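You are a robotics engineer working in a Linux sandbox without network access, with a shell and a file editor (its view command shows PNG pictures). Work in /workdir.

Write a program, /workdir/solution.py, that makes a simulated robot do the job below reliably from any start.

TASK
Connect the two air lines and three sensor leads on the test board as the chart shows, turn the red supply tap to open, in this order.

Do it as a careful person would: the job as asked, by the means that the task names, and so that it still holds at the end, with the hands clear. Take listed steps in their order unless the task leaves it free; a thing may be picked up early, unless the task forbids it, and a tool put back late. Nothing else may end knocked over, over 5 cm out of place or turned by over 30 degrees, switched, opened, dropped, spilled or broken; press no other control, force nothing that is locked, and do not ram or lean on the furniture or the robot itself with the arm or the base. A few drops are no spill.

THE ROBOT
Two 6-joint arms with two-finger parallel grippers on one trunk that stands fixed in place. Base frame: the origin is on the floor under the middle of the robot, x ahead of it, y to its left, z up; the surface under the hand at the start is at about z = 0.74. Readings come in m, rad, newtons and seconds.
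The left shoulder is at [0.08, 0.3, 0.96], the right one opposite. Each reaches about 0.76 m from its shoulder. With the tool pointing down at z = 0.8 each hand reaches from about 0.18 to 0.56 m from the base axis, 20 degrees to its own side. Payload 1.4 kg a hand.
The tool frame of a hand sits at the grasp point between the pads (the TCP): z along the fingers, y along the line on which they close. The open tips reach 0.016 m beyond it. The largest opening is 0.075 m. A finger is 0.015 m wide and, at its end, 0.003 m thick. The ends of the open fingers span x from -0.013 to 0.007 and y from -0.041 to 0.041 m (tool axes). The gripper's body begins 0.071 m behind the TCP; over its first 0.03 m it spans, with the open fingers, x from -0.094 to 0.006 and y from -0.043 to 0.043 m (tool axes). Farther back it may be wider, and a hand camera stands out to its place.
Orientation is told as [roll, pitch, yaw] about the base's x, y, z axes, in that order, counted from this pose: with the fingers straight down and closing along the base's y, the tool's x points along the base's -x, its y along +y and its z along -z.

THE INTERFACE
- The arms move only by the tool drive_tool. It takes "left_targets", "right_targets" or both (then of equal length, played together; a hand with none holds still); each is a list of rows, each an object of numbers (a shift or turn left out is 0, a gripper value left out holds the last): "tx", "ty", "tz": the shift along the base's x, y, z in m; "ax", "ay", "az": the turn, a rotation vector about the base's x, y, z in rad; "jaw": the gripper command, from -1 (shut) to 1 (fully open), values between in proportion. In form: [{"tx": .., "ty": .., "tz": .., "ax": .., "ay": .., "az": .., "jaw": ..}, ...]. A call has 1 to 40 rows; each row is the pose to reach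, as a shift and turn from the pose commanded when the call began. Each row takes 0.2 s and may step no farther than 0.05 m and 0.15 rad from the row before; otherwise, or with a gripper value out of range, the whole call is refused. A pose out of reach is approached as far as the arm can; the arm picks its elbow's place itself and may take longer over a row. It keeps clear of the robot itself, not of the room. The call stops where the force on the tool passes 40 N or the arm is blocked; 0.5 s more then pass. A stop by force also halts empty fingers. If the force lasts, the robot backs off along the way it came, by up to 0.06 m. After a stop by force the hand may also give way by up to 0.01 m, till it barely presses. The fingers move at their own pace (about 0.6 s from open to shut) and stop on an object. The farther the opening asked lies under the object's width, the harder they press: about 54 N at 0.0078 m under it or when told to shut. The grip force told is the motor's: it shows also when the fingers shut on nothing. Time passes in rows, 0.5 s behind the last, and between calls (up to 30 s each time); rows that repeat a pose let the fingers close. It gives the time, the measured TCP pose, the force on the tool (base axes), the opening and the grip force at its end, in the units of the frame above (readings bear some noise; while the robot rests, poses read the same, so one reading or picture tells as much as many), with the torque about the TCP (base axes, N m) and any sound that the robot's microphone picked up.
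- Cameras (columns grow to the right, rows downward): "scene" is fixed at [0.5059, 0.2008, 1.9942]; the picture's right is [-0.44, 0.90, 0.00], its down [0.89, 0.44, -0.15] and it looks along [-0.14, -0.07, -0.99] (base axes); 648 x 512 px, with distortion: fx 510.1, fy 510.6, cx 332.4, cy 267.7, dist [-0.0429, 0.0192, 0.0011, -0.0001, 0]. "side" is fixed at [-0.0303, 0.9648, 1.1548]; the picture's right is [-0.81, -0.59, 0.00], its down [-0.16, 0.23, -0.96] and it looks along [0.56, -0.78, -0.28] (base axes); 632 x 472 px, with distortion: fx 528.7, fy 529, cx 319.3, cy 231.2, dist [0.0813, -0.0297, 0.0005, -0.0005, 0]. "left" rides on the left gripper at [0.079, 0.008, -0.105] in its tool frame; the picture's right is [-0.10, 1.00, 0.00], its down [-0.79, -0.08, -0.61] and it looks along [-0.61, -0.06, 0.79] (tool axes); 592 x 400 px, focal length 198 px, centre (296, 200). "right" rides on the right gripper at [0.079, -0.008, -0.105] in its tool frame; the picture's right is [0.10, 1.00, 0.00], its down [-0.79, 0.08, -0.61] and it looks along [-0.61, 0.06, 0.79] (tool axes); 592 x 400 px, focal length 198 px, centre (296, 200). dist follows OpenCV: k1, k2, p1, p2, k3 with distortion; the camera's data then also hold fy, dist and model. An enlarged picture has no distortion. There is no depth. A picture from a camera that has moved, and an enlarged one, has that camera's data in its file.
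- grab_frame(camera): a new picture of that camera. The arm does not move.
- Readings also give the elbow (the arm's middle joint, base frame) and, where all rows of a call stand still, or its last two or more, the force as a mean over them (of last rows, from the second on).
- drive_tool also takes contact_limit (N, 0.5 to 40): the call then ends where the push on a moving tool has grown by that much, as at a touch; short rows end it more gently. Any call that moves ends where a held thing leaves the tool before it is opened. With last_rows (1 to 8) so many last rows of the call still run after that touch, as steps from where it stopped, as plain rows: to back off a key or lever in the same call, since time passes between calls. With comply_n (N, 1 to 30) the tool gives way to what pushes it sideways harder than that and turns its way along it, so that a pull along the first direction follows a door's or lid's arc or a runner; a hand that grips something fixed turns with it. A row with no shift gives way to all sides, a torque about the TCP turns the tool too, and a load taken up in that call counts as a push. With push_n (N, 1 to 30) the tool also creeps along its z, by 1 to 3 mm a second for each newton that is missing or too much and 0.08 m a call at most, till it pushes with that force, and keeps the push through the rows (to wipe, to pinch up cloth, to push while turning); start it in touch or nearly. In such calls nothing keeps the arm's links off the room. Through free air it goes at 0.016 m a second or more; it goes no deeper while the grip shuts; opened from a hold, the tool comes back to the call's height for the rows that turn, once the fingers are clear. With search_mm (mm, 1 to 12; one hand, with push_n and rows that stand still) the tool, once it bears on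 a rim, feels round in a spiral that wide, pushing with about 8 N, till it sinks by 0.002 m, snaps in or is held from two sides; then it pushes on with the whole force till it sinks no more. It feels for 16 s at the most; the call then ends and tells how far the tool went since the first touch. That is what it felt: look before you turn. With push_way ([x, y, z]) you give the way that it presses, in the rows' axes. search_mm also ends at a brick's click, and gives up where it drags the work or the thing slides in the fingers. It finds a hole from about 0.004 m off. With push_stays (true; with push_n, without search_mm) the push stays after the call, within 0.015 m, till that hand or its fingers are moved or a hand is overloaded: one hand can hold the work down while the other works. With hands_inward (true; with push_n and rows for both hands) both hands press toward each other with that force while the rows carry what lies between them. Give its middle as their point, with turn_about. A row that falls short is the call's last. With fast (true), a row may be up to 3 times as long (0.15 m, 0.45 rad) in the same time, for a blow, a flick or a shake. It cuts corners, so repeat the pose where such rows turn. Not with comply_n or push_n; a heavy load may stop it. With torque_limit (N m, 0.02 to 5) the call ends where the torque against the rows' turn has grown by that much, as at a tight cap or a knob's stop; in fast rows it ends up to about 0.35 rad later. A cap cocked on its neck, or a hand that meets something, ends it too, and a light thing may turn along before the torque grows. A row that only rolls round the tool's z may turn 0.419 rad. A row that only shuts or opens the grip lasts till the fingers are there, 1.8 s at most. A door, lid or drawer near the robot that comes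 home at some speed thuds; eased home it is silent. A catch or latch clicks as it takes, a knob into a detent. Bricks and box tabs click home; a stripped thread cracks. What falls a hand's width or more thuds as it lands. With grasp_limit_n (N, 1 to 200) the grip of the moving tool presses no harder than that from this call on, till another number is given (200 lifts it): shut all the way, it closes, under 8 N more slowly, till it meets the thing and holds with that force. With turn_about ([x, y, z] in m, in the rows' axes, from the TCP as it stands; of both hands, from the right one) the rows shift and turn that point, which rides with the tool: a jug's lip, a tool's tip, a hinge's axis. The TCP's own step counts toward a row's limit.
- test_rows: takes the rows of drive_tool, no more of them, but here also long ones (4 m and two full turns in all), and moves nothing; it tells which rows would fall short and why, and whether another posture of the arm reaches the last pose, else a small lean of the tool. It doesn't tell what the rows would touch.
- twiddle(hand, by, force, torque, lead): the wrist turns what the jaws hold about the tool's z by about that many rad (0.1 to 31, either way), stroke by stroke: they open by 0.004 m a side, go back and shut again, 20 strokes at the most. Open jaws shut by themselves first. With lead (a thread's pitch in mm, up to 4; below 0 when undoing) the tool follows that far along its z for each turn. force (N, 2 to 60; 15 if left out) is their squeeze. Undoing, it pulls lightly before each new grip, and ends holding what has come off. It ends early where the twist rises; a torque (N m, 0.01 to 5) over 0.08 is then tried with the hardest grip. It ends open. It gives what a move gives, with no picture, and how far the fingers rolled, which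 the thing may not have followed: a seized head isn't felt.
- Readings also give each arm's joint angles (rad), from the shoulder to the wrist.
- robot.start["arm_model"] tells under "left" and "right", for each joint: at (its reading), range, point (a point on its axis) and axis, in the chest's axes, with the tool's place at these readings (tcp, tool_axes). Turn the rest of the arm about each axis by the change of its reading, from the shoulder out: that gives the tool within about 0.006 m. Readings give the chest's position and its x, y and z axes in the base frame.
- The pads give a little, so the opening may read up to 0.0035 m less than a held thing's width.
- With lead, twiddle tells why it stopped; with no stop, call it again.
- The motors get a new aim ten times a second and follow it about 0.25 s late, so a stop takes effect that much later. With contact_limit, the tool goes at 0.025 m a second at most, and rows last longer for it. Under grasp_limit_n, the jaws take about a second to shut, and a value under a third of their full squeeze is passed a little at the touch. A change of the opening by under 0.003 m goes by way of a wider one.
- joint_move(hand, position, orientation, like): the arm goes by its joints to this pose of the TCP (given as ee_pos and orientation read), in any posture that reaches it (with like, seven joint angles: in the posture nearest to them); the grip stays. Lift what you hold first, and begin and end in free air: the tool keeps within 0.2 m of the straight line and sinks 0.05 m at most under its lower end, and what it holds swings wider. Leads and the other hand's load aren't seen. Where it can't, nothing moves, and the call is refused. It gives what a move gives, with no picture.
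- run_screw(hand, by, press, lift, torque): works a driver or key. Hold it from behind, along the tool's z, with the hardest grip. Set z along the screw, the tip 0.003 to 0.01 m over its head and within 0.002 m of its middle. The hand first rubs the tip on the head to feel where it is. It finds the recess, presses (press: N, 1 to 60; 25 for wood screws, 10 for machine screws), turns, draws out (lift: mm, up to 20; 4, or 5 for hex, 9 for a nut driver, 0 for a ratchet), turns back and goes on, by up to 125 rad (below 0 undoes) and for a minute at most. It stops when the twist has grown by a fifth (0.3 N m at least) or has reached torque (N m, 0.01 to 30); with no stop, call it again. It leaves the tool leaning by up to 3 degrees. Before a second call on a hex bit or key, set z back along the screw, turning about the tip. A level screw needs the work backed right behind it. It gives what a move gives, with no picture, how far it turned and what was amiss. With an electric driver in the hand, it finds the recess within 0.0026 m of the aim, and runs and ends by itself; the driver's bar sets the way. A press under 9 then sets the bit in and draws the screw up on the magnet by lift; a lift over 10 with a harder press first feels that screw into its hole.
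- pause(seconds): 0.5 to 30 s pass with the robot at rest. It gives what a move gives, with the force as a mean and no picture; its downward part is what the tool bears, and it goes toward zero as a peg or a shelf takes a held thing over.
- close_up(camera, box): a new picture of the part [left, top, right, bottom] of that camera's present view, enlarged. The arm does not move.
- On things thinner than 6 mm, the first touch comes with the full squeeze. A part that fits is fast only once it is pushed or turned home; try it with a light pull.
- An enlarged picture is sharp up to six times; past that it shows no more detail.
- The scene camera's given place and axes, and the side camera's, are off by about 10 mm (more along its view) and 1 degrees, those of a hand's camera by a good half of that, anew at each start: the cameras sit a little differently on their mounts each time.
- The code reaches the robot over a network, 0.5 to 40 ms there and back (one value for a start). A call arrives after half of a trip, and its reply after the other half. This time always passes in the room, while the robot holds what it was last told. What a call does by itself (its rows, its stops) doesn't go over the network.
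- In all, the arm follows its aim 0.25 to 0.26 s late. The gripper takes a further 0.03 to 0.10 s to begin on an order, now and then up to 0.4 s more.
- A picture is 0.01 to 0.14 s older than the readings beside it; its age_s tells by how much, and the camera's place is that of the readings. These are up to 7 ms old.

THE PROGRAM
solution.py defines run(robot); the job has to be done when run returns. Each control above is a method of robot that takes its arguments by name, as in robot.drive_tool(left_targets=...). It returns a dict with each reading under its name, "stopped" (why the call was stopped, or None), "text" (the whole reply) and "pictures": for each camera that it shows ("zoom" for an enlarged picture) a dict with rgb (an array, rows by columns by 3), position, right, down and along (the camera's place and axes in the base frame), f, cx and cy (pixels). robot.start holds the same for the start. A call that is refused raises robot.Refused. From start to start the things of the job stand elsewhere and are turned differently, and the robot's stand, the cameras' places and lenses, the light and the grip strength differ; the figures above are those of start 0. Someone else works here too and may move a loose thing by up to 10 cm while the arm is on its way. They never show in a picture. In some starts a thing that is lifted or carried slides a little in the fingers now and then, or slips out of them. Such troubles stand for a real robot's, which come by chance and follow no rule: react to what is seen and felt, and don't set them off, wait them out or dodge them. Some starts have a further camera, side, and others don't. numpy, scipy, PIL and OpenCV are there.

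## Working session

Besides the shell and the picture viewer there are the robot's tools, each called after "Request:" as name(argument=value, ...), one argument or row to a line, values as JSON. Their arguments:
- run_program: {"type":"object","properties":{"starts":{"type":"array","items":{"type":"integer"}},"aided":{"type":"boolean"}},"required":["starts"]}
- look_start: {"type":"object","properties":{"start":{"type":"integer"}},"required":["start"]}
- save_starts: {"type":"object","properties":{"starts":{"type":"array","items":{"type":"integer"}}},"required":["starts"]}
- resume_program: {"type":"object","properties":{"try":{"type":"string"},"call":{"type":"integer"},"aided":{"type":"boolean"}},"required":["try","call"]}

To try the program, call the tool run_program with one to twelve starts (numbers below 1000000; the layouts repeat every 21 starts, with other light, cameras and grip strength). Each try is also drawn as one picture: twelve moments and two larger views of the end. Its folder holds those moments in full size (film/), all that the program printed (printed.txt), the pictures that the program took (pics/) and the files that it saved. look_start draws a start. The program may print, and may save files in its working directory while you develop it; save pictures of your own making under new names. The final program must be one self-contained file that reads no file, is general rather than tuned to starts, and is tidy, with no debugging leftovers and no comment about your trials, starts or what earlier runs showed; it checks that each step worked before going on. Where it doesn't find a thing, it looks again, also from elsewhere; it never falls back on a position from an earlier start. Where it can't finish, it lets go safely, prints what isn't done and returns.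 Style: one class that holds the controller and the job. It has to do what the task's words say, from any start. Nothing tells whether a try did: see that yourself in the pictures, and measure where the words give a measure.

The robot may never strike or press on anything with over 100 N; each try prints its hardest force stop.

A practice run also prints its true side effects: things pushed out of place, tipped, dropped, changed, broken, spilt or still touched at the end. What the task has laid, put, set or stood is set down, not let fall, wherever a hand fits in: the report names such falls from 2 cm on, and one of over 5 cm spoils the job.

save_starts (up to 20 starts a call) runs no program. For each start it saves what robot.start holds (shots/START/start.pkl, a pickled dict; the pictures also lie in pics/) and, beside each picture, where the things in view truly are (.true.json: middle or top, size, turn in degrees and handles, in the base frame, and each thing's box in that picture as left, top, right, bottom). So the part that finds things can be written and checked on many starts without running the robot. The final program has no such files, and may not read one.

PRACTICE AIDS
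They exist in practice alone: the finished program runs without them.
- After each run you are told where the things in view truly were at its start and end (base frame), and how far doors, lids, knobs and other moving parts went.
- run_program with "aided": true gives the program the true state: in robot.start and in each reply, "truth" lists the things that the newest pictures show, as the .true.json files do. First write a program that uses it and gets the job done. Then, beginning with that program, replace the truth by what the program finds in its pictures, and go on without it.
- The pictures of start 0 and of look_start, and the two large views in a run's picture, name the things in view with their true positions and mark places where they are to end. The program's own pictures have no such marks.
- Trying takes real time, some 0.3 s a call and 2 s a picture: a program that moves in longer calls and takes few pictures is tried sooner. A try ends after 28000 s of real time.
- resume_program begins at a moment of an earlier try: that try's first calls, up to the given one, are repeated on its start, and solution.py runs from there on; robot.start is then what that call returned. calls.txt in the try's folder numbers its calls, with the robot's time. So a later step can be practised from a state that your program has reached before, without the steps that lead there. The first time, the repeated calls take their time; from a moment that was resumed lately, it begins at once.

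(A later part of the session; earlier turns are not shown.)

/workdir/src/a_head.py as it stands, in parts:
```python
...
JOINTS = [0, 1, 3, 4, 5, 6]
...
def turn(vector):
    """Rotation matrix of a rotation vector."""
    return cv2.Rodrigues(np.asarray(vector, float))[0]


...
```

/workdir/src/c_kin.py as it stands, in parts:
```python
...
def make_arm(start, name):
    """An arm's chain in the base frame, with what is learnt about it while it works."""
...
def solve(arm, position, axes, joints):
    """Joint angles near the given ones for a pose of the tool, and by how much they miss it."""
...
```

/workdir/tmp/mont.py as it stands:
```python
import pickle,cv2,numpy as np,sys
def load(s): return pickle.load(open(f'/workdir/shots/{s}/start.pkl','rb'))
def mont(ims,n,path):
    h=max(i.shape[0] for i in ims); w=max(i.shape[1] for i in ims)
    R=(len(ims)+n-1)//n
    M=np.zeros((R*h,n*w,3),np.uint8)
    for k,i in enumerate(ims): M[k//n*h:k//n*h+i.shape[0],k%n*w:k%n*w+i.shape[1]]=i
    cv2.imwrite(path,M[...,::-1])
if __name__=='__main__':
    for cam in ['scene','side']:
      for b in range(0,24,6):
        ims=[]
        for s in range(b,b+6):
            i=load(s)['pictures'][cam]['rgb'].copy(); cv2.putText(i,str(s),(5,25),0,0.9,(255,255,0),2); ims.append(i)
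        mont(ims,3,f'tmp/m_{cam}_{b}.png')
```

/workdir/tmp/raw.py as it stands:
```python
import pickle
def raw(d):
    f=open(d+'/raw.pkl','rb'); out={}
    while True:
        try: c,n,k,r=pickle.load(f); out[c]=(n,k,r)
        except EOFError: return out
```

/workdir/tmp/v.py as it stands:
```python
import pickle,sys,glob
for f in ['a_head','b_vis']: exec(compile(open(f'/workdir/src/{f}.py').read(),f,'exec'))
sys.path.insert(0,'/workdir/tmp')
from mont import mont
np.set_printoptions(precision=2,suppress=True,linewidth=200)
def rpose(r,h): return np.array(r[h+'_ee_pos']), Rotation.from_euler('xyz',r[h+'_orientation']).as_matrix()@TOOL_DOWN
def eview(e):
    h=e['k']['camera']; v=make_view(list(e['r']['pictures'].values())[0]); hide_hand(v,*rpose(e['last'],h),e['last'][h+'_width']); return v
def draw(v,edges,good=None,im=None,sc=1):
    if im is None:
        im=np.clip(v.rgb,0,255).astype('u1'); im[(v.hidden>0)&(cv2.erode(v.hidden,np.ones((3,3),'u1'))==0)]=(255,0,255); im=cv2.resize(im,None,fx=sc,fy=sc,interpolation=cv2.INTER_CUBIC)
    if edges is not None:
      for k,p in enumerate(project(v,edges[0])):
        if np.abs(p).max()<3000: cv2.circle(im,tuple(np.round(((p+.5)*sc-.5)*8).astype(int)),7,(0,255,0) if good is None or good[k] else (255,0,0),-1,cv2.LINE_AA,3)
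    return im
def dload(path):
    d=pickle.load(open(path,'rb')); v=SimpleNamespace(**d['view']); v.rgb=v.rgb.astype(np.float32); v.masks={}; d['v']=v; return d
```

Request:
run_program(
  starts=[0,1,4],
  aided=true,
)

```text
start 0: the program ran to its end; ended at 291 s after 285 calls; force stops 0; side effects: none; picture: runs/009_start0/film.png
truly, at the start (base frame, m): blue air line middle [0.287, 0.486, 0.744]; blue air plug middle [0.411, 0.485, 0.747], turned -102.0 degrees; blue air plug middle [0.4, 0.436, 0.747], turned -102.0 degrees; red air line middle [0.515, 0.476, 0.744]; red air plug middle [0.614, 0.511, 0.747], turned -60.0 degrees; red air plug middle [0.639, 0.468, 0.747], turned -60.0 degrees; yellow sensor lead middle [0.495, -0.273, 0.743]; yellow sensor plug middle [0.592, -0.201, 0.747], turned -66.0 degrees; yellow sensor plug middle [0.613, -0.246, 0.747], turned -66.0 degrees; green sensor lead middle [0.533, -0.421, 0.743]; green sensor plug middle [0.621, -0.338, 0.747], turned -58.0 degrees; green sensor plug middle [0.647, -0.38, 0.747], turned -58.0 degrees; grey sensor lead middle [0.423, -0.444, 0.744]; grey sensor plug middle [0.542, -0.422, 0.748], turned -93.0 degrees; grey sensor plug middle [0.541, -0.476, 0.748], turned -91.0 degrees; red supply tap middle [0.494, 0.215, 0.834], turned to 0.0 degrees (shut 0.0, open 90.0)
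truly, at the end (base frame, m): blue air line middle [0.287, 0.486, 0.744]; blue air plug middle [0.411, 0.485, 0.747], turned -102.0 degrees; blue air plug middle [0.4, 0.436, 0.747], turned -102.0 degrees; red air line middle [0.515, 0.476, 0.744]; red air plug middle [0.614, 0.511, 0.747], turned -60.0 degrees; red air plug middle [0.639, 0.468, 0.747], turned -60.0 degrees; yellow sensor lead middle [0.33, -0.022, 0.756]; yellow sensor plug middle [0.432, -0.096, 0.782], turned -91.0 degrees; yellow sensor plug middle [0.411, 0.085, 0.748], turned -53.0 degrees; green sensor lead middle [0.338, -0.008, 0.763]; green sensor plug middle [0.433, -0.04, 0.782], turned -91.0 degrees; green sensor plug middle [0.433, 0.074, 0.782], turned -89.0 degrees; grey sensor lead middle [0.341, -0.225, 0.745]; grey sensor plug middle [0.297, -0.035, 0.75], turned 16.0 degrees; grey sensor plug middle [0.472, -0.368, 0.748], turned -136.0 degrees; red supply tap middle [0.494, 0.215, 0.834], turned to 0.0 degrees (shut 0.0, open 90.0)
truly, parts that move: red supply tap turns from 0 (shut) to 90 (open) degrees: 0 at the start, 0 to 0 on the way, 0 at the end

start 1: the program ran to its end; ended at 361 s after 360 calls; force stops 0; side effects: tr grey lead a is still touched; tr grey lead b is still touched; picture: runs/009_start1/film.png
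truly, at the start (base frame, m): blue air line middle [0.431, 0.422, 0.745]; blue air plug middle [0.549, 0.446, 0.747], turned -92.0 degrees; blue air plug middle [0.556, 0.395, 0.747], turned -92.0 degrees; red air line middle [0.38, 0.481, 0.746]; red air plug middle [0.49, 0.544, 0.747], turned -69.0 degrees; red air plug middle [0.493, 0.509, 0.747], turned -63.0 degrees; yellow sensor lead middle [0.342, -0.362, 0.743]; yellow sensor plug middle [0.446, -0.299, 0.747], turned -71.0 degrees; yellow sensor plug middle [0.462, -0.346, 0.747], turned -71.0 degrees; green sensor lead middle [0.501, -0.439, 0.743]; green sensor plug middle [0.594, -0.361, 0.747], turned -62.0 degrees; green sensor plug middle [0.618, -0.405, 0.747], turned -62.0 degrees; grey sensor lead middle [0.294, -0.512, 0.743]; grey sensor plug middle [0.414, -0.491, 0.747], turned -92.0 degrees; grey sensor plug middle [0.412, -0.541, 0.747], turned -92.0 degrees; red supply tap middle [0.494, 0.165, 0.834], turned to 0.0 degrees (shut 0.0, open 90.0)
truly, at the end (base frame, m): blue air line middle [0.316, 0.243, 0.754]; blue air plug middle [0.436, 0.249, 0.782], turned -90.0 degrees; blue air plug middle [0.425, 0.274, 0.747], turned -62.0 degrees; red air line middle [0.272, 0.305, 0.746]; red air plug middle [0.331, 0.428, 0.748], turned -40.0 degrees; red air plug middle [0.408, 0.314, 0.748], turned -72.0 degrees; yellow sensor lead middle [0.352, -0.034, 0.765]; yellow sensor plug middle [0.433, -0.146, 0.782], turned -91.0 degrees; yellow sensor plug middle [0.433, 0.076, 0.782], turned -90.0 degrees; green sensor lead middle [0.328, -0.04, 0.764]; green sensor plug middle [0.433, -0.09, 0.781], turned -89.0 degrees; green sensor plug middle [0.433, 0.025, 0.782], turned -90.0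 degrees; grey sensor lead middle [0.223, -0.454, 0.919]; grey sensor plug middle [0.335, -0.445, 0.902], turned -89.0 degrees; grey sensor plug middle [0.34, -0.46, 0.899], turned -89.0 degrees; red supply tap middle [0.494, 0.165, 0.834], turned to 0.0 degrees (shut 0.0, open 90.0)
truly, parts that move: red supply tap turns from 0 (shut) to 90 (open) degrees: 0 at the start, 0 to 0 on the way, 0 at the end

start 4: the program ran to its end; ended at 387 s after 395 calls; force stops 0; side effects: none; picture: runs/009_start4/film.png
truly, at the start (base frame, m): blue air line middle [0.276, 0.385, 0.744]; blue air plug middle [0.399, 0.404, 0.747], turned -93.0 degrees; blue air plug middle [0.396, 0.355, 0.747], turned -93.0 degrees; red air line middle [0.407, 0.531, 0.744]; red air plug middle [0.522, 0.577, 0.747], turned -80.0 degrees; red air plug middle [0.531, 0.527, 0.747], turned -80.0 degrees; yellow sensor lead middle [0.304, -0.284, 0.743]; yellow sensor plug middle [0.408, -0.221, 0.747], turned -70.0 degrees; yellow sensor plug middle [0.425, -0.268, 0.747], turned -70.0 degrees; green sensor lead middle [0.403, -0.313, 0.744]; green sensor plug middle [0.525, -0.307, 0.747], turned -99.0 degrees; green sensor plug middle [0.516, -0.357, 0.747], turned -100.0 degrees; grey sensor lead middle [0.544, -0.376, 0.743]; grey sensor plug middle [0.65, -0.339, 0.747], turned -130.0 degrees; grey sensor plug middle [0.618, -0.377, 0.747], turned -130.0 degrees; red supply tap middle [0.494, 0.215, 0.834], turned to 0.0 degrees (shut 0.0, open 90.0)
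truly, at the end (base frame, m): blue air line middle [0.323, 0.269, 0.764]; blue air plug middle [0.436, 0.241, 0.782], turned -90.0 degrees; blue air plug middle [0.436, 0.299, 0.782], turned -90.0 degrees; red air line middle [0.356, 0.515, 0.754]; red air plug middle [0.361, 0.73, 0.736], turned 6.0 degrees; red air plug middle [0.436, 0.352, 0.782], turned -91.0 degrees; yellow sensor lead middle [0.35, 0.017, 0.762]; yellow sensor plug middle [0.433, -0.096, 0.782], turned -90.0 degrees; yellow sensor plug middle [0.433, 0.126, 0.782], turned -90.0 degrees; green sensor lead middle [0.351, 0.037, 0.748]; green sensor plug middle [0.438, 0.008, 0.747], turned -158.0 degrees; green sensor plug middle [0.392, -0.113, 0.748], turned -161.0 degrees; grey sensor lead middle [0.321, -0.081, 0.755]; grey sensor plug middle [0.433, -0.152, 0.782], turned -91.0 degrees; grey sensor plug middle [0.392, -0.027, 0.75], turned -122.0 degrees; red supply tap middle [0.494, 0.215, 0.834], turned to 0.0 degrees (shut 0.0, open 90.0)
truly, parts that move: red supply tap turns from 0 (shut) to 90 (open) degrees: 0 at the start, 0 to 0 on the way, 0 at the end
```

```bash
cd /workdir; for s in 0 1 4; do d=$(ls -d runs/*_start$s | tail -1); echo $d; grep -E '=====|SETBACK|gave|STOPPED|seated|lag' $d/log.txt | cut -c1-150; done
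```

```text
runs/009_start0
c7 t6 ===== blue OPEN
c18 t17 SETBACK the blue plug is not where it was
c20 t20 ===== red SHUT
c28 t31 STOPPED stopped in row 21 (left hand): the arm was blocked (hand on something outside); the commanded pose is now the measured one
c30 t32   lag [-5.0 -10.0 -13.0 -64.0 14.0 -7.0] exp [-7.0 -23.0 15.0 -17.0 14.0 -12.0] miss [-16.3 -3.1 -3.8]
c31 t34   lag [3.0 -14.0 69.0 -8.0 10.0 6.0] exp [7.0 23.0 -15.0 -17.0 14.0 12.0] miss [16.6 2.7 6.0]
c32 t35   lag [-5.0 -30.0 2.0 53.0 -12.0 -9.0] exp [-7.0 -23.0 15.0 17.0 -14.0 -12.0] miss [3.1 1.8 -6.4]
c33 t35 SETBACK the red plug is not where it was
c35 t38   lag [-6.0 -25.0 -6.0 -5.0 -12.0 -12.0] exp [-7.0 -23.0 15.0 -16.0 -14.0 -12.0] miss [-3.7 -1.1 -7.4]
c36 t42   lag [-7.0 -9.0 12.0 -6.0 5.0 -17.0] exp [-6.0 -25.0 -5.0 17.0 14.0 -12.0] miss [-0.6 0.8 9.1]
c43 t49 ===== yellow JAW
c77 t83 STOPPED stopped in row 3 (right hand): the arm was blocked; the commanded pose is now the measured one
c82 t87 gave 1.3 snap
c84 t90   lag [5.0 -22.0 16.0 -7.0 19.0 13.0] exp [8.0 -23.0 18.0 15.0 16.0 15.0] miss [-5.9 -1.8 -1.6]
c85 t90<33> seated yellow JAW [-36.4 0.0 0.3] [0.1 -1.8] 0.921 ((432 -96 782 0) (578 -245 748 -9))
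c85 t90 ===== yellow X1
c123 t129 STOPPED stopped in row 3 (right hand): the arm was blocked; the commanded pose is now the measured one
c128 t133 gave 5.4 
c152 t150 STOPPED stopped in row 3 (right hand): the arm was blocked; the commanded pose is now the measured one
c157 t154 gave 6.94 
c157 t154 SETBACK the yellow plug did not latch in X1
c159 t157 ===== green CAP
c160 t162   lag [-1.0 4.0 14.0 17.0 7.0 -32.0] exp [-7.0 30.0 -17.0 14.0 12.0 -14.0] miss [6.6 -4.1 -2.6]
c162 t164   lag [3.0 17.0 11.0 -14.0 -14.0 17.0] exp [12.0 30.0 -17.0 -13.0 -19.0 14.0] miss [5.9 3.3 1.3]
c165 t168   lag [9.0 49.0 -10.0 -10.0 -21.0 -13.0] exp [12.0 30.0 17.0 -13.0 -19.0 -14.0] miss [-4.2 1.6 1.8]
c175 t186   lag [14.0 25.0 11.0 -25.0 11.0 20.0] exp [15.0 29.0 9.0 -4.0 9.0 13.0] miss [-4.1 -3.1 -2.2]
c195 t199 gave 2.75 snap
c198 t202<83> seated green CAP [-34.2 0.5 -0.8] [-0.62 -0.26] 0.976 ((433 -40 782 -1) (494 -317 748 -38))
c198 t202 ===== green X2
c235 t241 STOPPED stopped in row 3 (right hand): the arm was blocked; the commanded pose is now the measured one
c240 t245 gave 6.32 
c265 t261 gave 3.9 snap
c268 t265<116> seated green X2 [-36.0 -1.0 0.9] [1.3 -1.6] 0.937 ((433 -40 782 -1) (433 75 782 1))
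c268 t265 ===== grey END
c269 t269   lag [0.0 10.0 3.0 25.0 14.0 -26.0] exp [-2.0 21.0 -22.0 18.0 -4.0 -18.0] miss [7.8 0.0 0.2]
c275 t276   lag [33.0 13.0 28.0 -20.0 2.0 -7.0] exp [16.0 21.0 14.0 -12.0 -30.0 -18.0] miss [3.0 1.2 1.1]
c282 t282 SETBACK the grey plug is not where it was
c285 t291   lag [-8.0 -5.0 7.0 7.0 -1.0 4.0] exp [1.0 24.0 -26.0 21.0 0.0 13.0] miss [5.7 0.7 -1.0]
runs/009_start1
c7 t8 ===== blue OPEN
c12 t14   lag [8.0 32.0 -38.0 7.0 -18.0 13.0] exp [8.0 26.0 -15.0 -11.0 -14.0 15.0] miss [0.0 0.4 -2.6]
c46 t45 STOPPED stopped in row 3 (left hand): the arm was blocked; the commanded pose is now the measured one
c48 t48 STOPPED stopped in row 9 (left hand): the arm was blocked; the commanded pose is now the measured one
c53 t51 gave 6.17 
c69 t63 STOPPED stopped in row 5 (left hand): the arm was blocked; the commanded pose is now the measured one
c74 t67 gave 0.637 snap
c77 t70<34> seated blue OPEN [-32.2 -0.1 -1.9] [-0.0 2.6] 0.999 ((436 249 782 0) (422 277 747 14))
c77 t70 ===== blue A
c84 t78 SETBACK the blue plug is not where it was
c86 t81 ===== red SHUT
c120 t114 STOPPED stopped in row 3 (left hand): the arm was blocked; the commanded pose is now the measured one
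c122 t117 STOPPED stopped in row 9 (left hand): the arm was blocked; the commanded pose is now the measured one
c127 t120 gave 8.29 
c149 t136 STOPPED stopped in row 3 (left hand): the arm was blocked; the commanded pose is now the measured one
c151 t138 STOPPED stopped in row 9 (left hand): the arm was blocked; the commanded pose is now the measured one
c156 t142 gave 9.39 
c156 t142 SETBACK the red plug did not latch in SHUT
c166 t154 ===== yellow JAW
c195 t185 STOPPED stopped in row 3 (right hand): the arm was blocked; the commanded pose is now the measured one
c200 t189 gave 1.46 snap
c203 t192<92> seated yellow JAW [-34.3 0.3 -0.5] [-0.16 -0.72] 0.943 ((433 -146 782 -1) (467 -323 748 -21))
c203 t192 ===== yellow X1
c204 t195   lag [-5.0 10.0 11.0 11.0 16.0 -26.0] exp [-6.0 20.0 -16.0 24.0 14.0 -11.0] miss [3.2 -0.4 2.3]
c247 t235 gave 2.7 snap
c250 t238<113> seated yellow X1 [-36.1 0.2 0.6] [-0.17 -1.14] 0.908 ((433 -146 782 -1) (433 76 782 0))
c250 t238 ===== green CAP
c253 t245   lag [8.0 42.0 -64.0 38.0 -13.0 16.0] exp [7.0 20.0 -23.0 23.0 -23.0 18.0] miss [-3.7 2.2 -0.4]
c282 t276 gave 1.51 snap
c285 t280<129> seated green CAP [-34.1 -0.9 -2.5] [1.4 2.2] 0.976 ((433 -90 781 1) (447 -355 748 -46))
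c285 t280 ===== green X2
c319 t316 gave 2.99 snap
c322 t319<147> seated green X2 [-36.2 -0.1 0.6] [0.34 -1.26] 0.933 ((433 -90 781 1) (433 25 782 0))
c322 t319 ===== grey END
c347 t341   lag [-13.0 9.0 19.0 5.0 -27.0 -10.0] exp [-6.0 11.0 22.0 -22.0 -29.0 2.0] miss [5.8 0.5 0.4]
c357 t355 SETBACK the fingers missed the grey plug
runs/009_start4
c7 t7 ===== blue OPEN
c8 t10   lag [-2.0 17.0 5.0 -4.0 12.0 -19.0] exp [-8.0 19.0 -11.0 19.0 14.0 -15.0] miss [-2.1 1.6 4.0]
c47 t40 STOPPED stopped in row 3 (left hand): the arm was blocked; the commanded pose is now the measured one
c52 t44 gave 0.834 snap
c55 t47<25> seated blue OPEN [-32.4 -0.0 -1.4] [-0.2 1.8] 1 ((408 386 748 19) (436 299 782 0))
c55 t47 ===== blue A
c56 t50   lag [-6.0 9.0 16.0 5.0 23.0 -16.0] exp [-7.0 17.0 -16.0 23.0 12.0 -15.0] miss [3.8 -0.3 4.4]
c89 t79 STOPPED stopped in row 5 (left hand): the arm was blocked; the commanded pose is now the measured one
c94 t82 gave 1.07 snap
c97 t86<48> seated blue A [-32.9 -0.0 -1.3] [0.2 2.4] 0.591 ((436 241 782 0) (436 299 782 0))
c97 t86 ===== red SHUT
c126 t116 STOPPED stopped in row 3 (left hand): the arm was blocked; the commanded pose is now the measured one
c131 t120 gave 0.849 snap
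c134 t124<66> seated red SHUT [-35.3 5.4 -2.9] [-1.7 2.9] 1 ((361 730 736 96) (436 352 782 -1))
c134 t124 ===== red B
c141 t130 SETBACK the red plug is not where it was
c151 t143 ===== yellow JAW
c176 t171 STOPPED stopped in row 3 (right hand): the arm was blocked; the commanded pose is now the measured one
c181 t175 gave 1.91 snap
c184 t178<86> seated yellow JAW [-34.8 -0.1 0.2] [0.7 -1.7] 0.9 ((433 -96 782 0) (429 -272 748 -7))
c184 t178 ===== yellow X1
c223 t219 gave 12.1 
c245 t236 STOPPED stopped in row 3 (right hand): the arm was blocked; the commanded pose is now the measured one
c250 t240 gave 3.19 snap
c253 t243<118> seated yellow X1 [-36.7 -0.0 0.7] [-0.12 -1.14] 0.864 ((433 -96 782 0) (433 126 782 0))
c253 t243 ===== green CAP
c254 t248   lag [3.0 -3.0 16.0 17.0 13.0 -30.0] exp [-8.0 26.0 -16.0 17.0 14.0 -15.0] miss [5.2 -5.3 -3.5]
c259 t254   lag [-7.0 8.0 19.0 17.0 -22.0 20.0] exp [11.0 26.0 -16.0 17.0 -19.0 10.0] miss [4.3 10.8 -1.1]
c264 t260 SETBACK the green plug is not where it was
c266 t263 ===== grey END
c267 t267   lag [2.0 10.0 8.0 -7.0 -22.0 -34.0] exp [-2.0 39.0 -26.0 1.0 -9.0 -18.0] miss [4.7 -4.7 -2.2]
c278 t275   lag [0.0 76.0 -48.0 -2.0 17.0 15.0] exp [18.0 39.0 7.0 -26.0 22.0 7.0] miss [-2.9 9.2 5.1]
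c282 t280   lag [15.0 25.0 6.0 -6.0 -4.0 2.0] exp [11.0 37.0 -19.0 -12.0 -6.0 3.0] miss [6.0 -2.1 1.7]
c315 t312 STOPPED stopped in row 3 (right hand): the arm was blocked; the commanded pose is now the measured one
c320 t315 gave 1.59 snap
c323 t319<146> seated grey END [-37.1 0.2 2.3] [-0.5 -2.0] 0.709 ((433 -152 782 -1) (479 -357 748 -79))
c323 t319 ===== grey X3
c343 t346   lag [6.0 23.0 17.0 -11.0 -17.0 -13.0] exp [-1.0 18.0 31.0 -27.0 -27.0 -33.0] miss [1.1 -2.5 -1.0]
c345 t348   lag [-2.0 21.0 -11.0 16.0 -1.0 -13.0] exp [-17.0 21.0 -5.0 9.0 -1.0 -33.0] miss [4.3 -6.3 -1.2]
c362 t359 STOPPED stopped in row 3 (right hand): the arm was blocked; the commanded pose is now the measured one
c367 t362 gave 6.58 
c368 t364   lag [15.0 -46.0 26.0 -7.0 5.0 9.0] exp [6.0 -23.0 18.0 -18.0 16.0 17.0] miss [5.3 -2.9 -7.8]
c387 t376 STOPPED stopped in row 3 (right hand): the arm was blocked; the commanded pose is now the measured one
c392 t380 gave 6.23 
c392 t380 SETBACK the grey plug did not latch in X3
c395 t387   lag [-8.0 18.0 -3.0 12.0 16.0 -41.0] exp [-6.0 26.0 -16.0 19.0 11.0 -18.0] miss [2.2 1.6 0.5]
```

```bash
cd /workdir; grep -E '=====|tip|held|entered|press|pulled|grip miss|width|heard|spares' runs/009_start1/log.txt | sed 's/((.*//' | cut -c1-140 | head -90
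```

```text
c7 t8 ===== blue OPEN
c21 t21 grip miss [-1.04 -0.03 0.58] [-0.5 1.0 4.2]
c22 t23 width 0.0136
c22 t23 spares [0.57 0.59 0.57 0.61 0.57 0.64 0.58 0.68 0.60 0.65 0.63]
c26 t32<9> held [7.4 -0.2 9.0] [-0.86 -0.00 0.50] was [7.6 -0.0 9.2] [-0.87 0.00 0.49] 0.363 0.833
c27 t32 tip [-15.8 -0.4 0.6] aside 5.05 [-0.10 -1.35]
c29 t34 tip [-7.9 -1.6 0.7] aside 2.59 [-0.09 -0.56]
c31 t35 tip [-6.5 -1.0 1.3] aside 1.42 [-0.15 -0.27]
c33 t36 tip [-6.1 0.9 1.3] aside 1.24 [-0.11 -0.06]
c35 t37 tip [-4.9 0.8 3.1] aside 1.45 [-0.10 0.23]
c37 t38 tip [-5.2 0.7 3.3] aside 1.48 [0.18 0.22]
c39 t39 tip [-5.8 0.6 1.9] aside 0.647 [0.16 0.06]
c41 t41 entered [-0.7 -0.4 -4.4] [-0.08 -0.56] [-4.0 -0.1 0.6] 
c43 t42 press4 [2.7 -0.7 -2.8] [-0.11 0.08] [-6.4 1.3 0.9] 
c45 t43 press12 [2.5 -0.6 -3.1] [-0.09 0.09] [-14.7 0.8 0.1] 
c47 t45 press20 [2.5 -0.8 -3.1] [0.02 -0.13] [0.40 0.20 0.40] 
c49 t48 press28 [2.6 -0.7 -2.8] [-0.02 -0.16] [-0.30 0.00 0.50] 
c52 t50 pulled [-3.6 0.6 -6.9] [-0.04 -1.08] [2.0 0.0 0.2] 
c55 t53<23> held [7.5 -0.1 9.0] [-0.86 -0.00 0.51] was [7.4 -0.2 9.0] [-0.86 -0.00 0.50] 0.371 0.889
c56 t53 tip [-10.4 1.7 3.3] aside 1.78 [0.39 0.11]
c58 t54 tip [-8.2 0.3 -2.2] aside 4.82 [-0.14 -0.54]
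c60 t56 tip [-1.6 -2.6 4.5] aside 4.45 [-0.01 0.52]
c62 t57 tip [-6.2 -0.3 2.6] aside 0.492 [-0.19 0.12]
c64 t59 entered [3.1 0.6 -1.1] [0.15 0.32] [-8.5 0.3 4.7] 
c66 t60 press4 [3.0 0.3 -1.3] [0.08 0.38] [-8.9 1.2 2.5] 
c68 t61 press12 [12.8 -0.1 0.5] [0.3 2.2] [-10.4 1.9 -1.1] 
c69 t63 SOUND heard snap
c70 t63 press20 [18.2 -0.0 0.8] [0.5 3.0] [-2.3 -0.7 1.5] 
c73 t66 pulled [18.4 0.1 0.9] [0.6 3.3] [5.7 -1.0 -2.0] 
c77 t70 ===== blue A
c86 t81 ===== red SHUT
c95 t92 grip miss [-2.8 0.0 1.8] [-0.9 -1.8 7.5]
c97 t93 grip miss [-0.7 -0.2 2.0] [-5.1 -0.6 2.7]
c98 t95 width 0.0134
c98 t95 spares [0.60 0.59 0.61 0.59 0.63 0.60 0.66 0.62 0.70 0.64 0.75]
c102 t103<47> held [8.5 -0.2 9.3] [-0.87 0.00 0.49] was [8.8 -0.0 9.5] [-0.87 -0.00 0.49] 0.501 0.8
c103 t103 tip [-16.3 0.2 2.1] aside 3.99 [0.24 -0.09]
c105 t104 tip [-7.1 -1.5 1.0] aside 2.3 [-0.24 -0.57]
c107 t105 tip [-7.6 -1.4 0.7] aside 2.55 [-0.27 -0.51]
c109 t106 tip [-6.8 -1.8 2.1] aside 1.92 [-0.11 -0.03]
c111 t107 tip [-6.3 1.5 2.1] aside 1.5 [0.28 0.11]
c113 t108 tip [-6.2 1.1 2.1] aside 1.12 [0.12 0.02]
c115 t110 entered [4.4 0.1 -2.3] [-0.04 0.25] [-3.8 -0.2 -0.2] 
c117 t111 press4 [3.3 2.9 -3.4] [0.57 -0.00] [-8.4 0.0 0.4] 
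c119 t113 press12 [5.9 2.8 -1.9] [0.44 0.41] [-14.6 0.2 1.6] 
c121 t114 press20 [3.2 2.9 -3.8] [0.62 -0.11] [-0.10 -0.20 0.50] 
c123 t117 press28 [3.5 2.7 -3.7] [0.46 -0.38] [-0.70 -0.40 -0.70] 
c126 t120 pulled [-4.7 3.0 -8.9] [0.42 -1.45] [3.9 -0.6 -2.1] 
c129 t122<60> held [8.5 -0.3 9.3] [-0.87 0.00 0.49] was [8.5 -0.2 9.3] [-0.87 0.00 0.49] 0.511 0.789
c130 t122 tip [-11.6 2.8 8.4] aside 4.85 [0.5 1.6]
c132 t124 tip [1.0 -1.7 -1.8] aside 2.11 [-0.89 -0.10]
c134 t125 tip [-4.1 0.7 3.5] aside 1.88 [-0.30 0.39]
c136 t126 tip [-8.5 0.6 -0.5] aside 3.52 [0.04 -0.28]
c138 t127 tip [-6.5 0.2 5.6] aside 2.99 [1.1 1.5]
c140 t129 tip [-5.0 -3.3 -0.4] aside 3.95 [0.10 0.08]
c142 t130 tip [-6.5 0.2 1.3] aside 1.2 [0.58 -0.16]
c144 t132 entered [2.8 -1.9 -8.5] [-1.4 -1.7] [-6.0 -0.1 2.0] 
c146 t133 press4 [3.3 -1.6 -8.8] [-1.5 -1.8] [-7.8 0.2 1.4] 
c148 t134 press12 [3.2 -1.4 -8.8] [-1.5 -1.9] [-18.3 2.0 2.8] 
c150 t136 press20 [3.7 -1.9 -10.1] [-1.7 -2.2] [-0.40 0.30 -0.20] 
c152 t138 press28 [3.1 -1.7 -9.7] [-1.4 -2.3] [0.1 0.2 -1.6] 
c155 t141 pulled [-6.1 -2.7 -18.1] [-1.1 -4.4] [1.9 0.0 -1.0] 
c166 t154 ===== yellow JAW
c176 t166 grip miss [2.5 -1.7 3.4] [0.20 -1.20 1.40]
c178 t168 grip miss [0.9 -1.7 1.9] [0.2 -0.7 1.7]
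c180 t169 grip miss [1.0 -1.5 1.7] [-3.7 -0.4 0.0]
c181 t170 width 0.0132
c181 t170 spares [0.75 0.68 0.82 0.62 0.91 0.57 0.87 0.53 0.76 0.49 0.65]
c185 t178<83> held [8.0 0.1 9.0] [-0.85 0.01 0.52] was [8.9 0.0 9.8] [-0.87 0.00 0.49] 0.12 0.75
c186 t178 tip [-15.5 0.7 5.4] aside 1.77 [1.1 -1.7]
c188 t179 tip [-5.5 -0.8 1.7] aside 0.553 [-0.24 -0.25]
c190 t181 entered [2.9 0.1 -0.9] [-0.07 0.10] [-7.9 -2.5 3.1] 
c192 t182 press4 [2.9 -0.0 -0.7] [-0.04 -0.03] [-7.6 -1.8 0.0] 
c194 t184 press12 [5.4 0.1 -0.4] [-0.04 0.12] [-12.2 0.2 -3.3] 
c195 t185 SOUND heard snap
c196 t185 press20 [11.1 0.3 -0.0] [0.04 1.02] [-0.90 -0.20 0.60] 
c199 t188 pulled [11.0 -0.0 -0.2] [-0.06 1.07] [3.2 0.4 1.1] 
c203 t192 ===== yellow X1
c214 t204 grip miss [-5.4 0.7 0.3] [0.3 1.4 4.5]
c216 t205 grip miss [-1.01 0.89 0.06] [-4.7 0.4 2.9]
c217 t207 width 0.0136
c217 t207 spares [0.79 1.00 0.57 1.12 0.20 1.09 -0.02 0.99 -0.05 0.88 -0.08]
c222 t218<99> held [7.1 0.2 9.2] [-0.86 0.01 0.51] was [7.1 0.0 9.3] [-0.87 0.00 0.50] 0.189 0.75
c223 t218 tip [-13.4 -1.5 4.7] aside 0.748 [1.02 -1.40]
c225 t220 tip [-4.8 -1.1 0.8] aside 1.2 [0.12 0.05]
c227 t221 tip [-6.9 -3.6 -0.1] aside 4.13 [-0.15 -0.20]
c229 t223 tip [-5.9 2.2 3.7] aside 2.89 [0.10 0.12]
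c231 t224 tip [-7.7 0.6 -0.4] aside 3.12 [0.25 -0.11]
c233 t225 tip [-7.4 0.3 0.3] aside 2.38 [0.22 0.00]
c235 t226 tip [-4.6 -1.1 2.0] aside 0.933 [-0.16 0.05]
```

```bash
cd /workdir; cat > tmp/recon.py <<'E'
exec(open('/workdir/tmp/v.py').read()); exec(open('/workdir/src/c_kin.py').read())
from raw import raw
def recon(run,start):
    R=raw(run); st=pickle.load(open(f'/workdir/shots/{start}/start.pkl','rb')); out={'left':[],'right':[]}
    for h in out:
        a=make_arm(st,h); a.limits=np.array(st['arm_model'][h]['range'])[JOINTS].T; p,Rm=rpose(st,h); q=solve(a,p,Rm,a.at)[0]; qc=q.copy()
        for c in sorted(R):
            n,k,r=R[c]
            if n!='drive_tool' or h+'_targets' not in k: continue
            path=[qc]
            for row in k[h+'_targets']:
                pp=p+[row['tx'],row['ty'],row['tz']]; RR=turn([row['ax'],row['ay'],row['az']])@Rm; path.append(solve(a,pp,RR,path[-1])[0])
            q0=q; q=solve(a,*rpose(r,h),np.array(r[h+'_joint angles'])[JOINTS])[0]
            out[h].append(dict(c=c,path=np.array(path),q0=q0,q=q,stopped=r['stopped'],F=np.array(r.get(h+'_mean force',r[h+'_wrist_force'])),w=r[h+'_width'],p=rpose(r,h)[0],t=r['clock'],arm=a))
            p,Rm=(rpose(r,h) if r['stopped'] else (pp,RR)); qc=q.copy() if r['stopped'] else path[-1]
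    return out
E
cat > tmp/t_fr.py <<'E'
exec(open('/workdir/tmp/recon.py').read())
o=recon('runs/009_start1',1)
for e in o[sys.argv[1]]:
    if int(sys.argv[2])<=e['c']<=int(sys.argv[3]):
        f=lambda v:' '.join(f'{x*1000:5.0f}' for x in v)
        print(f"{e['c']:3d} n{len(e['path'])-1:2d} dq",f(e['q']-e['q0']),'| res',f(e['path'][-1]-e['q']),'STOP' if e['stopped'] else '')
E
python3 tmp/t_fr.py left 1 45; echo; python3 tmp/t_fr.py right 157 240
```

```text
  1 n18 dq  1107    76   109   -18   -71  1076 | res    -0    28     2    -7   -16    15 
  3 n 4 dq    -2     4    -3     4    -1     2 | res     1    24     5   -11   -15    13 
  5 n 8 dq   -27  -117   -86  -182   180   -24 | res    -6   -24   -12   -16    12   -19 
  8 n12 dq  -738   101  -227   474   -72  -719 | res     9    27   -32    21    10    -9 
 12 n 8 dq    71   314  -567   -69   -83    66 | res     8    32   -38     7   -18    13 
 15 n 7 dq   -85  -113   780  -905  -157  -161 | res    -8    27     6   -15   -15   -15 
 17 n 5 dq     7    83    -9   -76    13    31 | res     9    30   -27   -11    12    13 
 18 n 2 dq     0     6   -18     1    -3    -2 | res     9    26   -21    24    -5   -15 
 20 n 5 dq     7    42     2   -36     3     6 | res     9    27    10   -22    14    12 
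 22 n 4 dq     1    -0     3    -8     6    -0 | res     7    27     7   -14     8    13 
 23 n34 dq   464  -663   807  -137   272   408 | res     9    14    18   -23    10    13 
 25 n 7 dq    43   115   -74     5    13    47 | res     8    14   -13    -2    11    17 
 28 n 5 dq    -6    20   -18   -17    -3    -3 | res    -7    15   -13   -27   -16   -14 
 30 n 2 dq    -4    -1     5   -10    -4    -2 | res   -10   -22    12   -26   -15   -16 
 32 n 2 dq    -7    -2     3    -6     1    -7 | res    -4   -25    14   -24    13    -9 
 34 n 2 dq     7    -4    -0    -1     4     3 | res     6   -22   -16    19    13    18 
 36 n 2 dq     1     0    -1     3     1     6 | res     9    17   -14    17    14    16 
 38 n 2 dq     0     3    -0     1     0    -3 | res     9    18   -16    18    14   -13 
 40 n 6 dq    -6    39   -28    -2    -5    -5 | res    -5    18   -24   -16   -11   -15 
 42 n 3 dq     1     2    -5    -9     3     1 | res    -6     7   -30   -61    -1    -5 
 44 n 3 dq    -2     2    -4    -5     3     1 | res    -6    -8   -72  -238    10    -5 

160 n11 dq   435    84    49    23   -87   441 | res     4    27     7   -12   -14    15 
162 n 4 dq    -2     1     3    -3    -4     1 | res     6    26     4   -10   -10    14 
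164 n 7 dq   149    36  -315   -84   216   146 | res     9    24   -24   -11    20    10 
167 n15 dq  -902   -37   -12   377  -106  -888 | res     2    14   -19    21    12    -8 
170 n14 dq   291  -198   876 -1245  -206   -16 | res     3    20    10   -18   -13     8 
172 n 5 dq   -25   117   -28   -78   -16   -46 | res    -8    16   -18   -21   -14   -11 
173 n 4 dq    -3    -2    -3    -5    -5     6 | res    -5   -25   -19   -18    -8    15 
175 n 5 dq    -7    50     6   -68     9     8 | res    -4    22    12   -17    13     9 
177 n 4 dq     6     2     4    -5    -0    -5 | res     6    23     8   -15     2   -10 
179 n 2 dq     0     3    -7    12    -3    -0 | res    12    21   -15    12     1     2 
181 n 4 dq     2     0     1    -1     1     1 | res    10    20   -15    13     0     1 
182 n24 dq   541  -198    -4   246   400   780 | res     5    14    15   -18    20    11 
184 n 6 dq   -17    76   -58   -12     4   -21 | res   -10    25   -23   -20    14    -9 
187 n 5 dq    -7    28    -8   -41    15    13 | res    -8    20   -14   -29    19    11 
189 n 6 dq    -6    29   -28    -6    -3   -13 | res   -11    24   -23   -28   -14   -10 
191 n 3 dq    -1     0    -4     2     3    -1 | res   -14    14   -36   -67    18    -9 
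193 n 3 dq    -5     4    -5   -11    -1    -1 | res   -25    -4   -71  -213    75    -9 
195 n 3 dq    -6     6     0   -18    -6    -7 | res   -39   -21  -113  -365   132    -2 STOP
197 n 5 dq     0    -0     2    -1    -0     0 | res    -0     0    -2     1     0    -0 
198 n 3 dq     5    -1     1     2    -1     1 | res     7   -15    29    38   -10    10 
200 n 2 dq    -5     1     1    -3     1    -0 | res     5    -1    -1     3    -1     0 
201 n 4 dq    -0     0    -1    -4     2     1 | res     5    -1     1     7    -3    -0 
202 n 6 dq     6   -86     9    78    10    12 | res    14   -28    19    24    12    10 
204 n12 dq  -761   169  -784  1171  -205  -690 | res    -5    10    11    11    16   -26 
208 n15 dq   339  -126   815 -1245   164   642 | res     3    20    16    -9     5     0 
210 n 5 dq   -33    89   -29   -73   -31   -48 | res   -13    23   -15    -6   -20   -25 
211 n 2 dq   -11     4    -2     9    -5    -5 | res   -11    21   -15    30   -18   -22 
213 n 5 dq    -1    50    20   -66     4     3 | res   -13    28    10   -13     8    -3 
215 n 4 dq    -0    11   -22    10    -3     4 | res   -13    23   -12   -16   -17    -4 
217 n 4 dq    -2    -1     1    -3    -1    -1 | res   -11    24   -13   -13   -15    -4 
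218 n40 dq   958   263  -731   680   226   544 | res     6    26     1   -17     1     7 
219 n 2 dq     0    -1     1    -5    -0     2 | res     6    29     2   -16     1     5 
221 n 7 dq   -59    60  -128    51   -28   -57 | res    -3    28   -25    23   -23   -10 
224 n 5 dq    -5    15     1   -37    20     9 | res    -3    25     7   -10     4    10 
226 n 2 dq     5    -4     2    13    -2     5 | res    12   -21   -24    17   -22    10 
228 n 2 dq     5     2   -16     0    -3     1 | res    12   -23   -15   -17   -26     2 
230 n 2 dq    -6    -3    21   -16    -4    -4 | res    -1   -22     4    -9   -23    -9 
232 n 2 dq     1     2    -4     5     9     1 | res    -6    -8   -25    25    -2    -4 
234 n 2 dq    -6     1   -11     9    -4     2 | res    -2   -24   -15    16   -24     9 
236 n 6 dq    -9    24   -29     3    -8   -14 | res    -7    29   -28    19   -24   -12 
238 n 3 dq    -3     1    -1    -7     4     0 | res   -19    19   -29   -31    29   -12 
240 n 3 dq    -8     5    -5   -15     5     1 | res   -50     6   -44  -141   128   -12 
```

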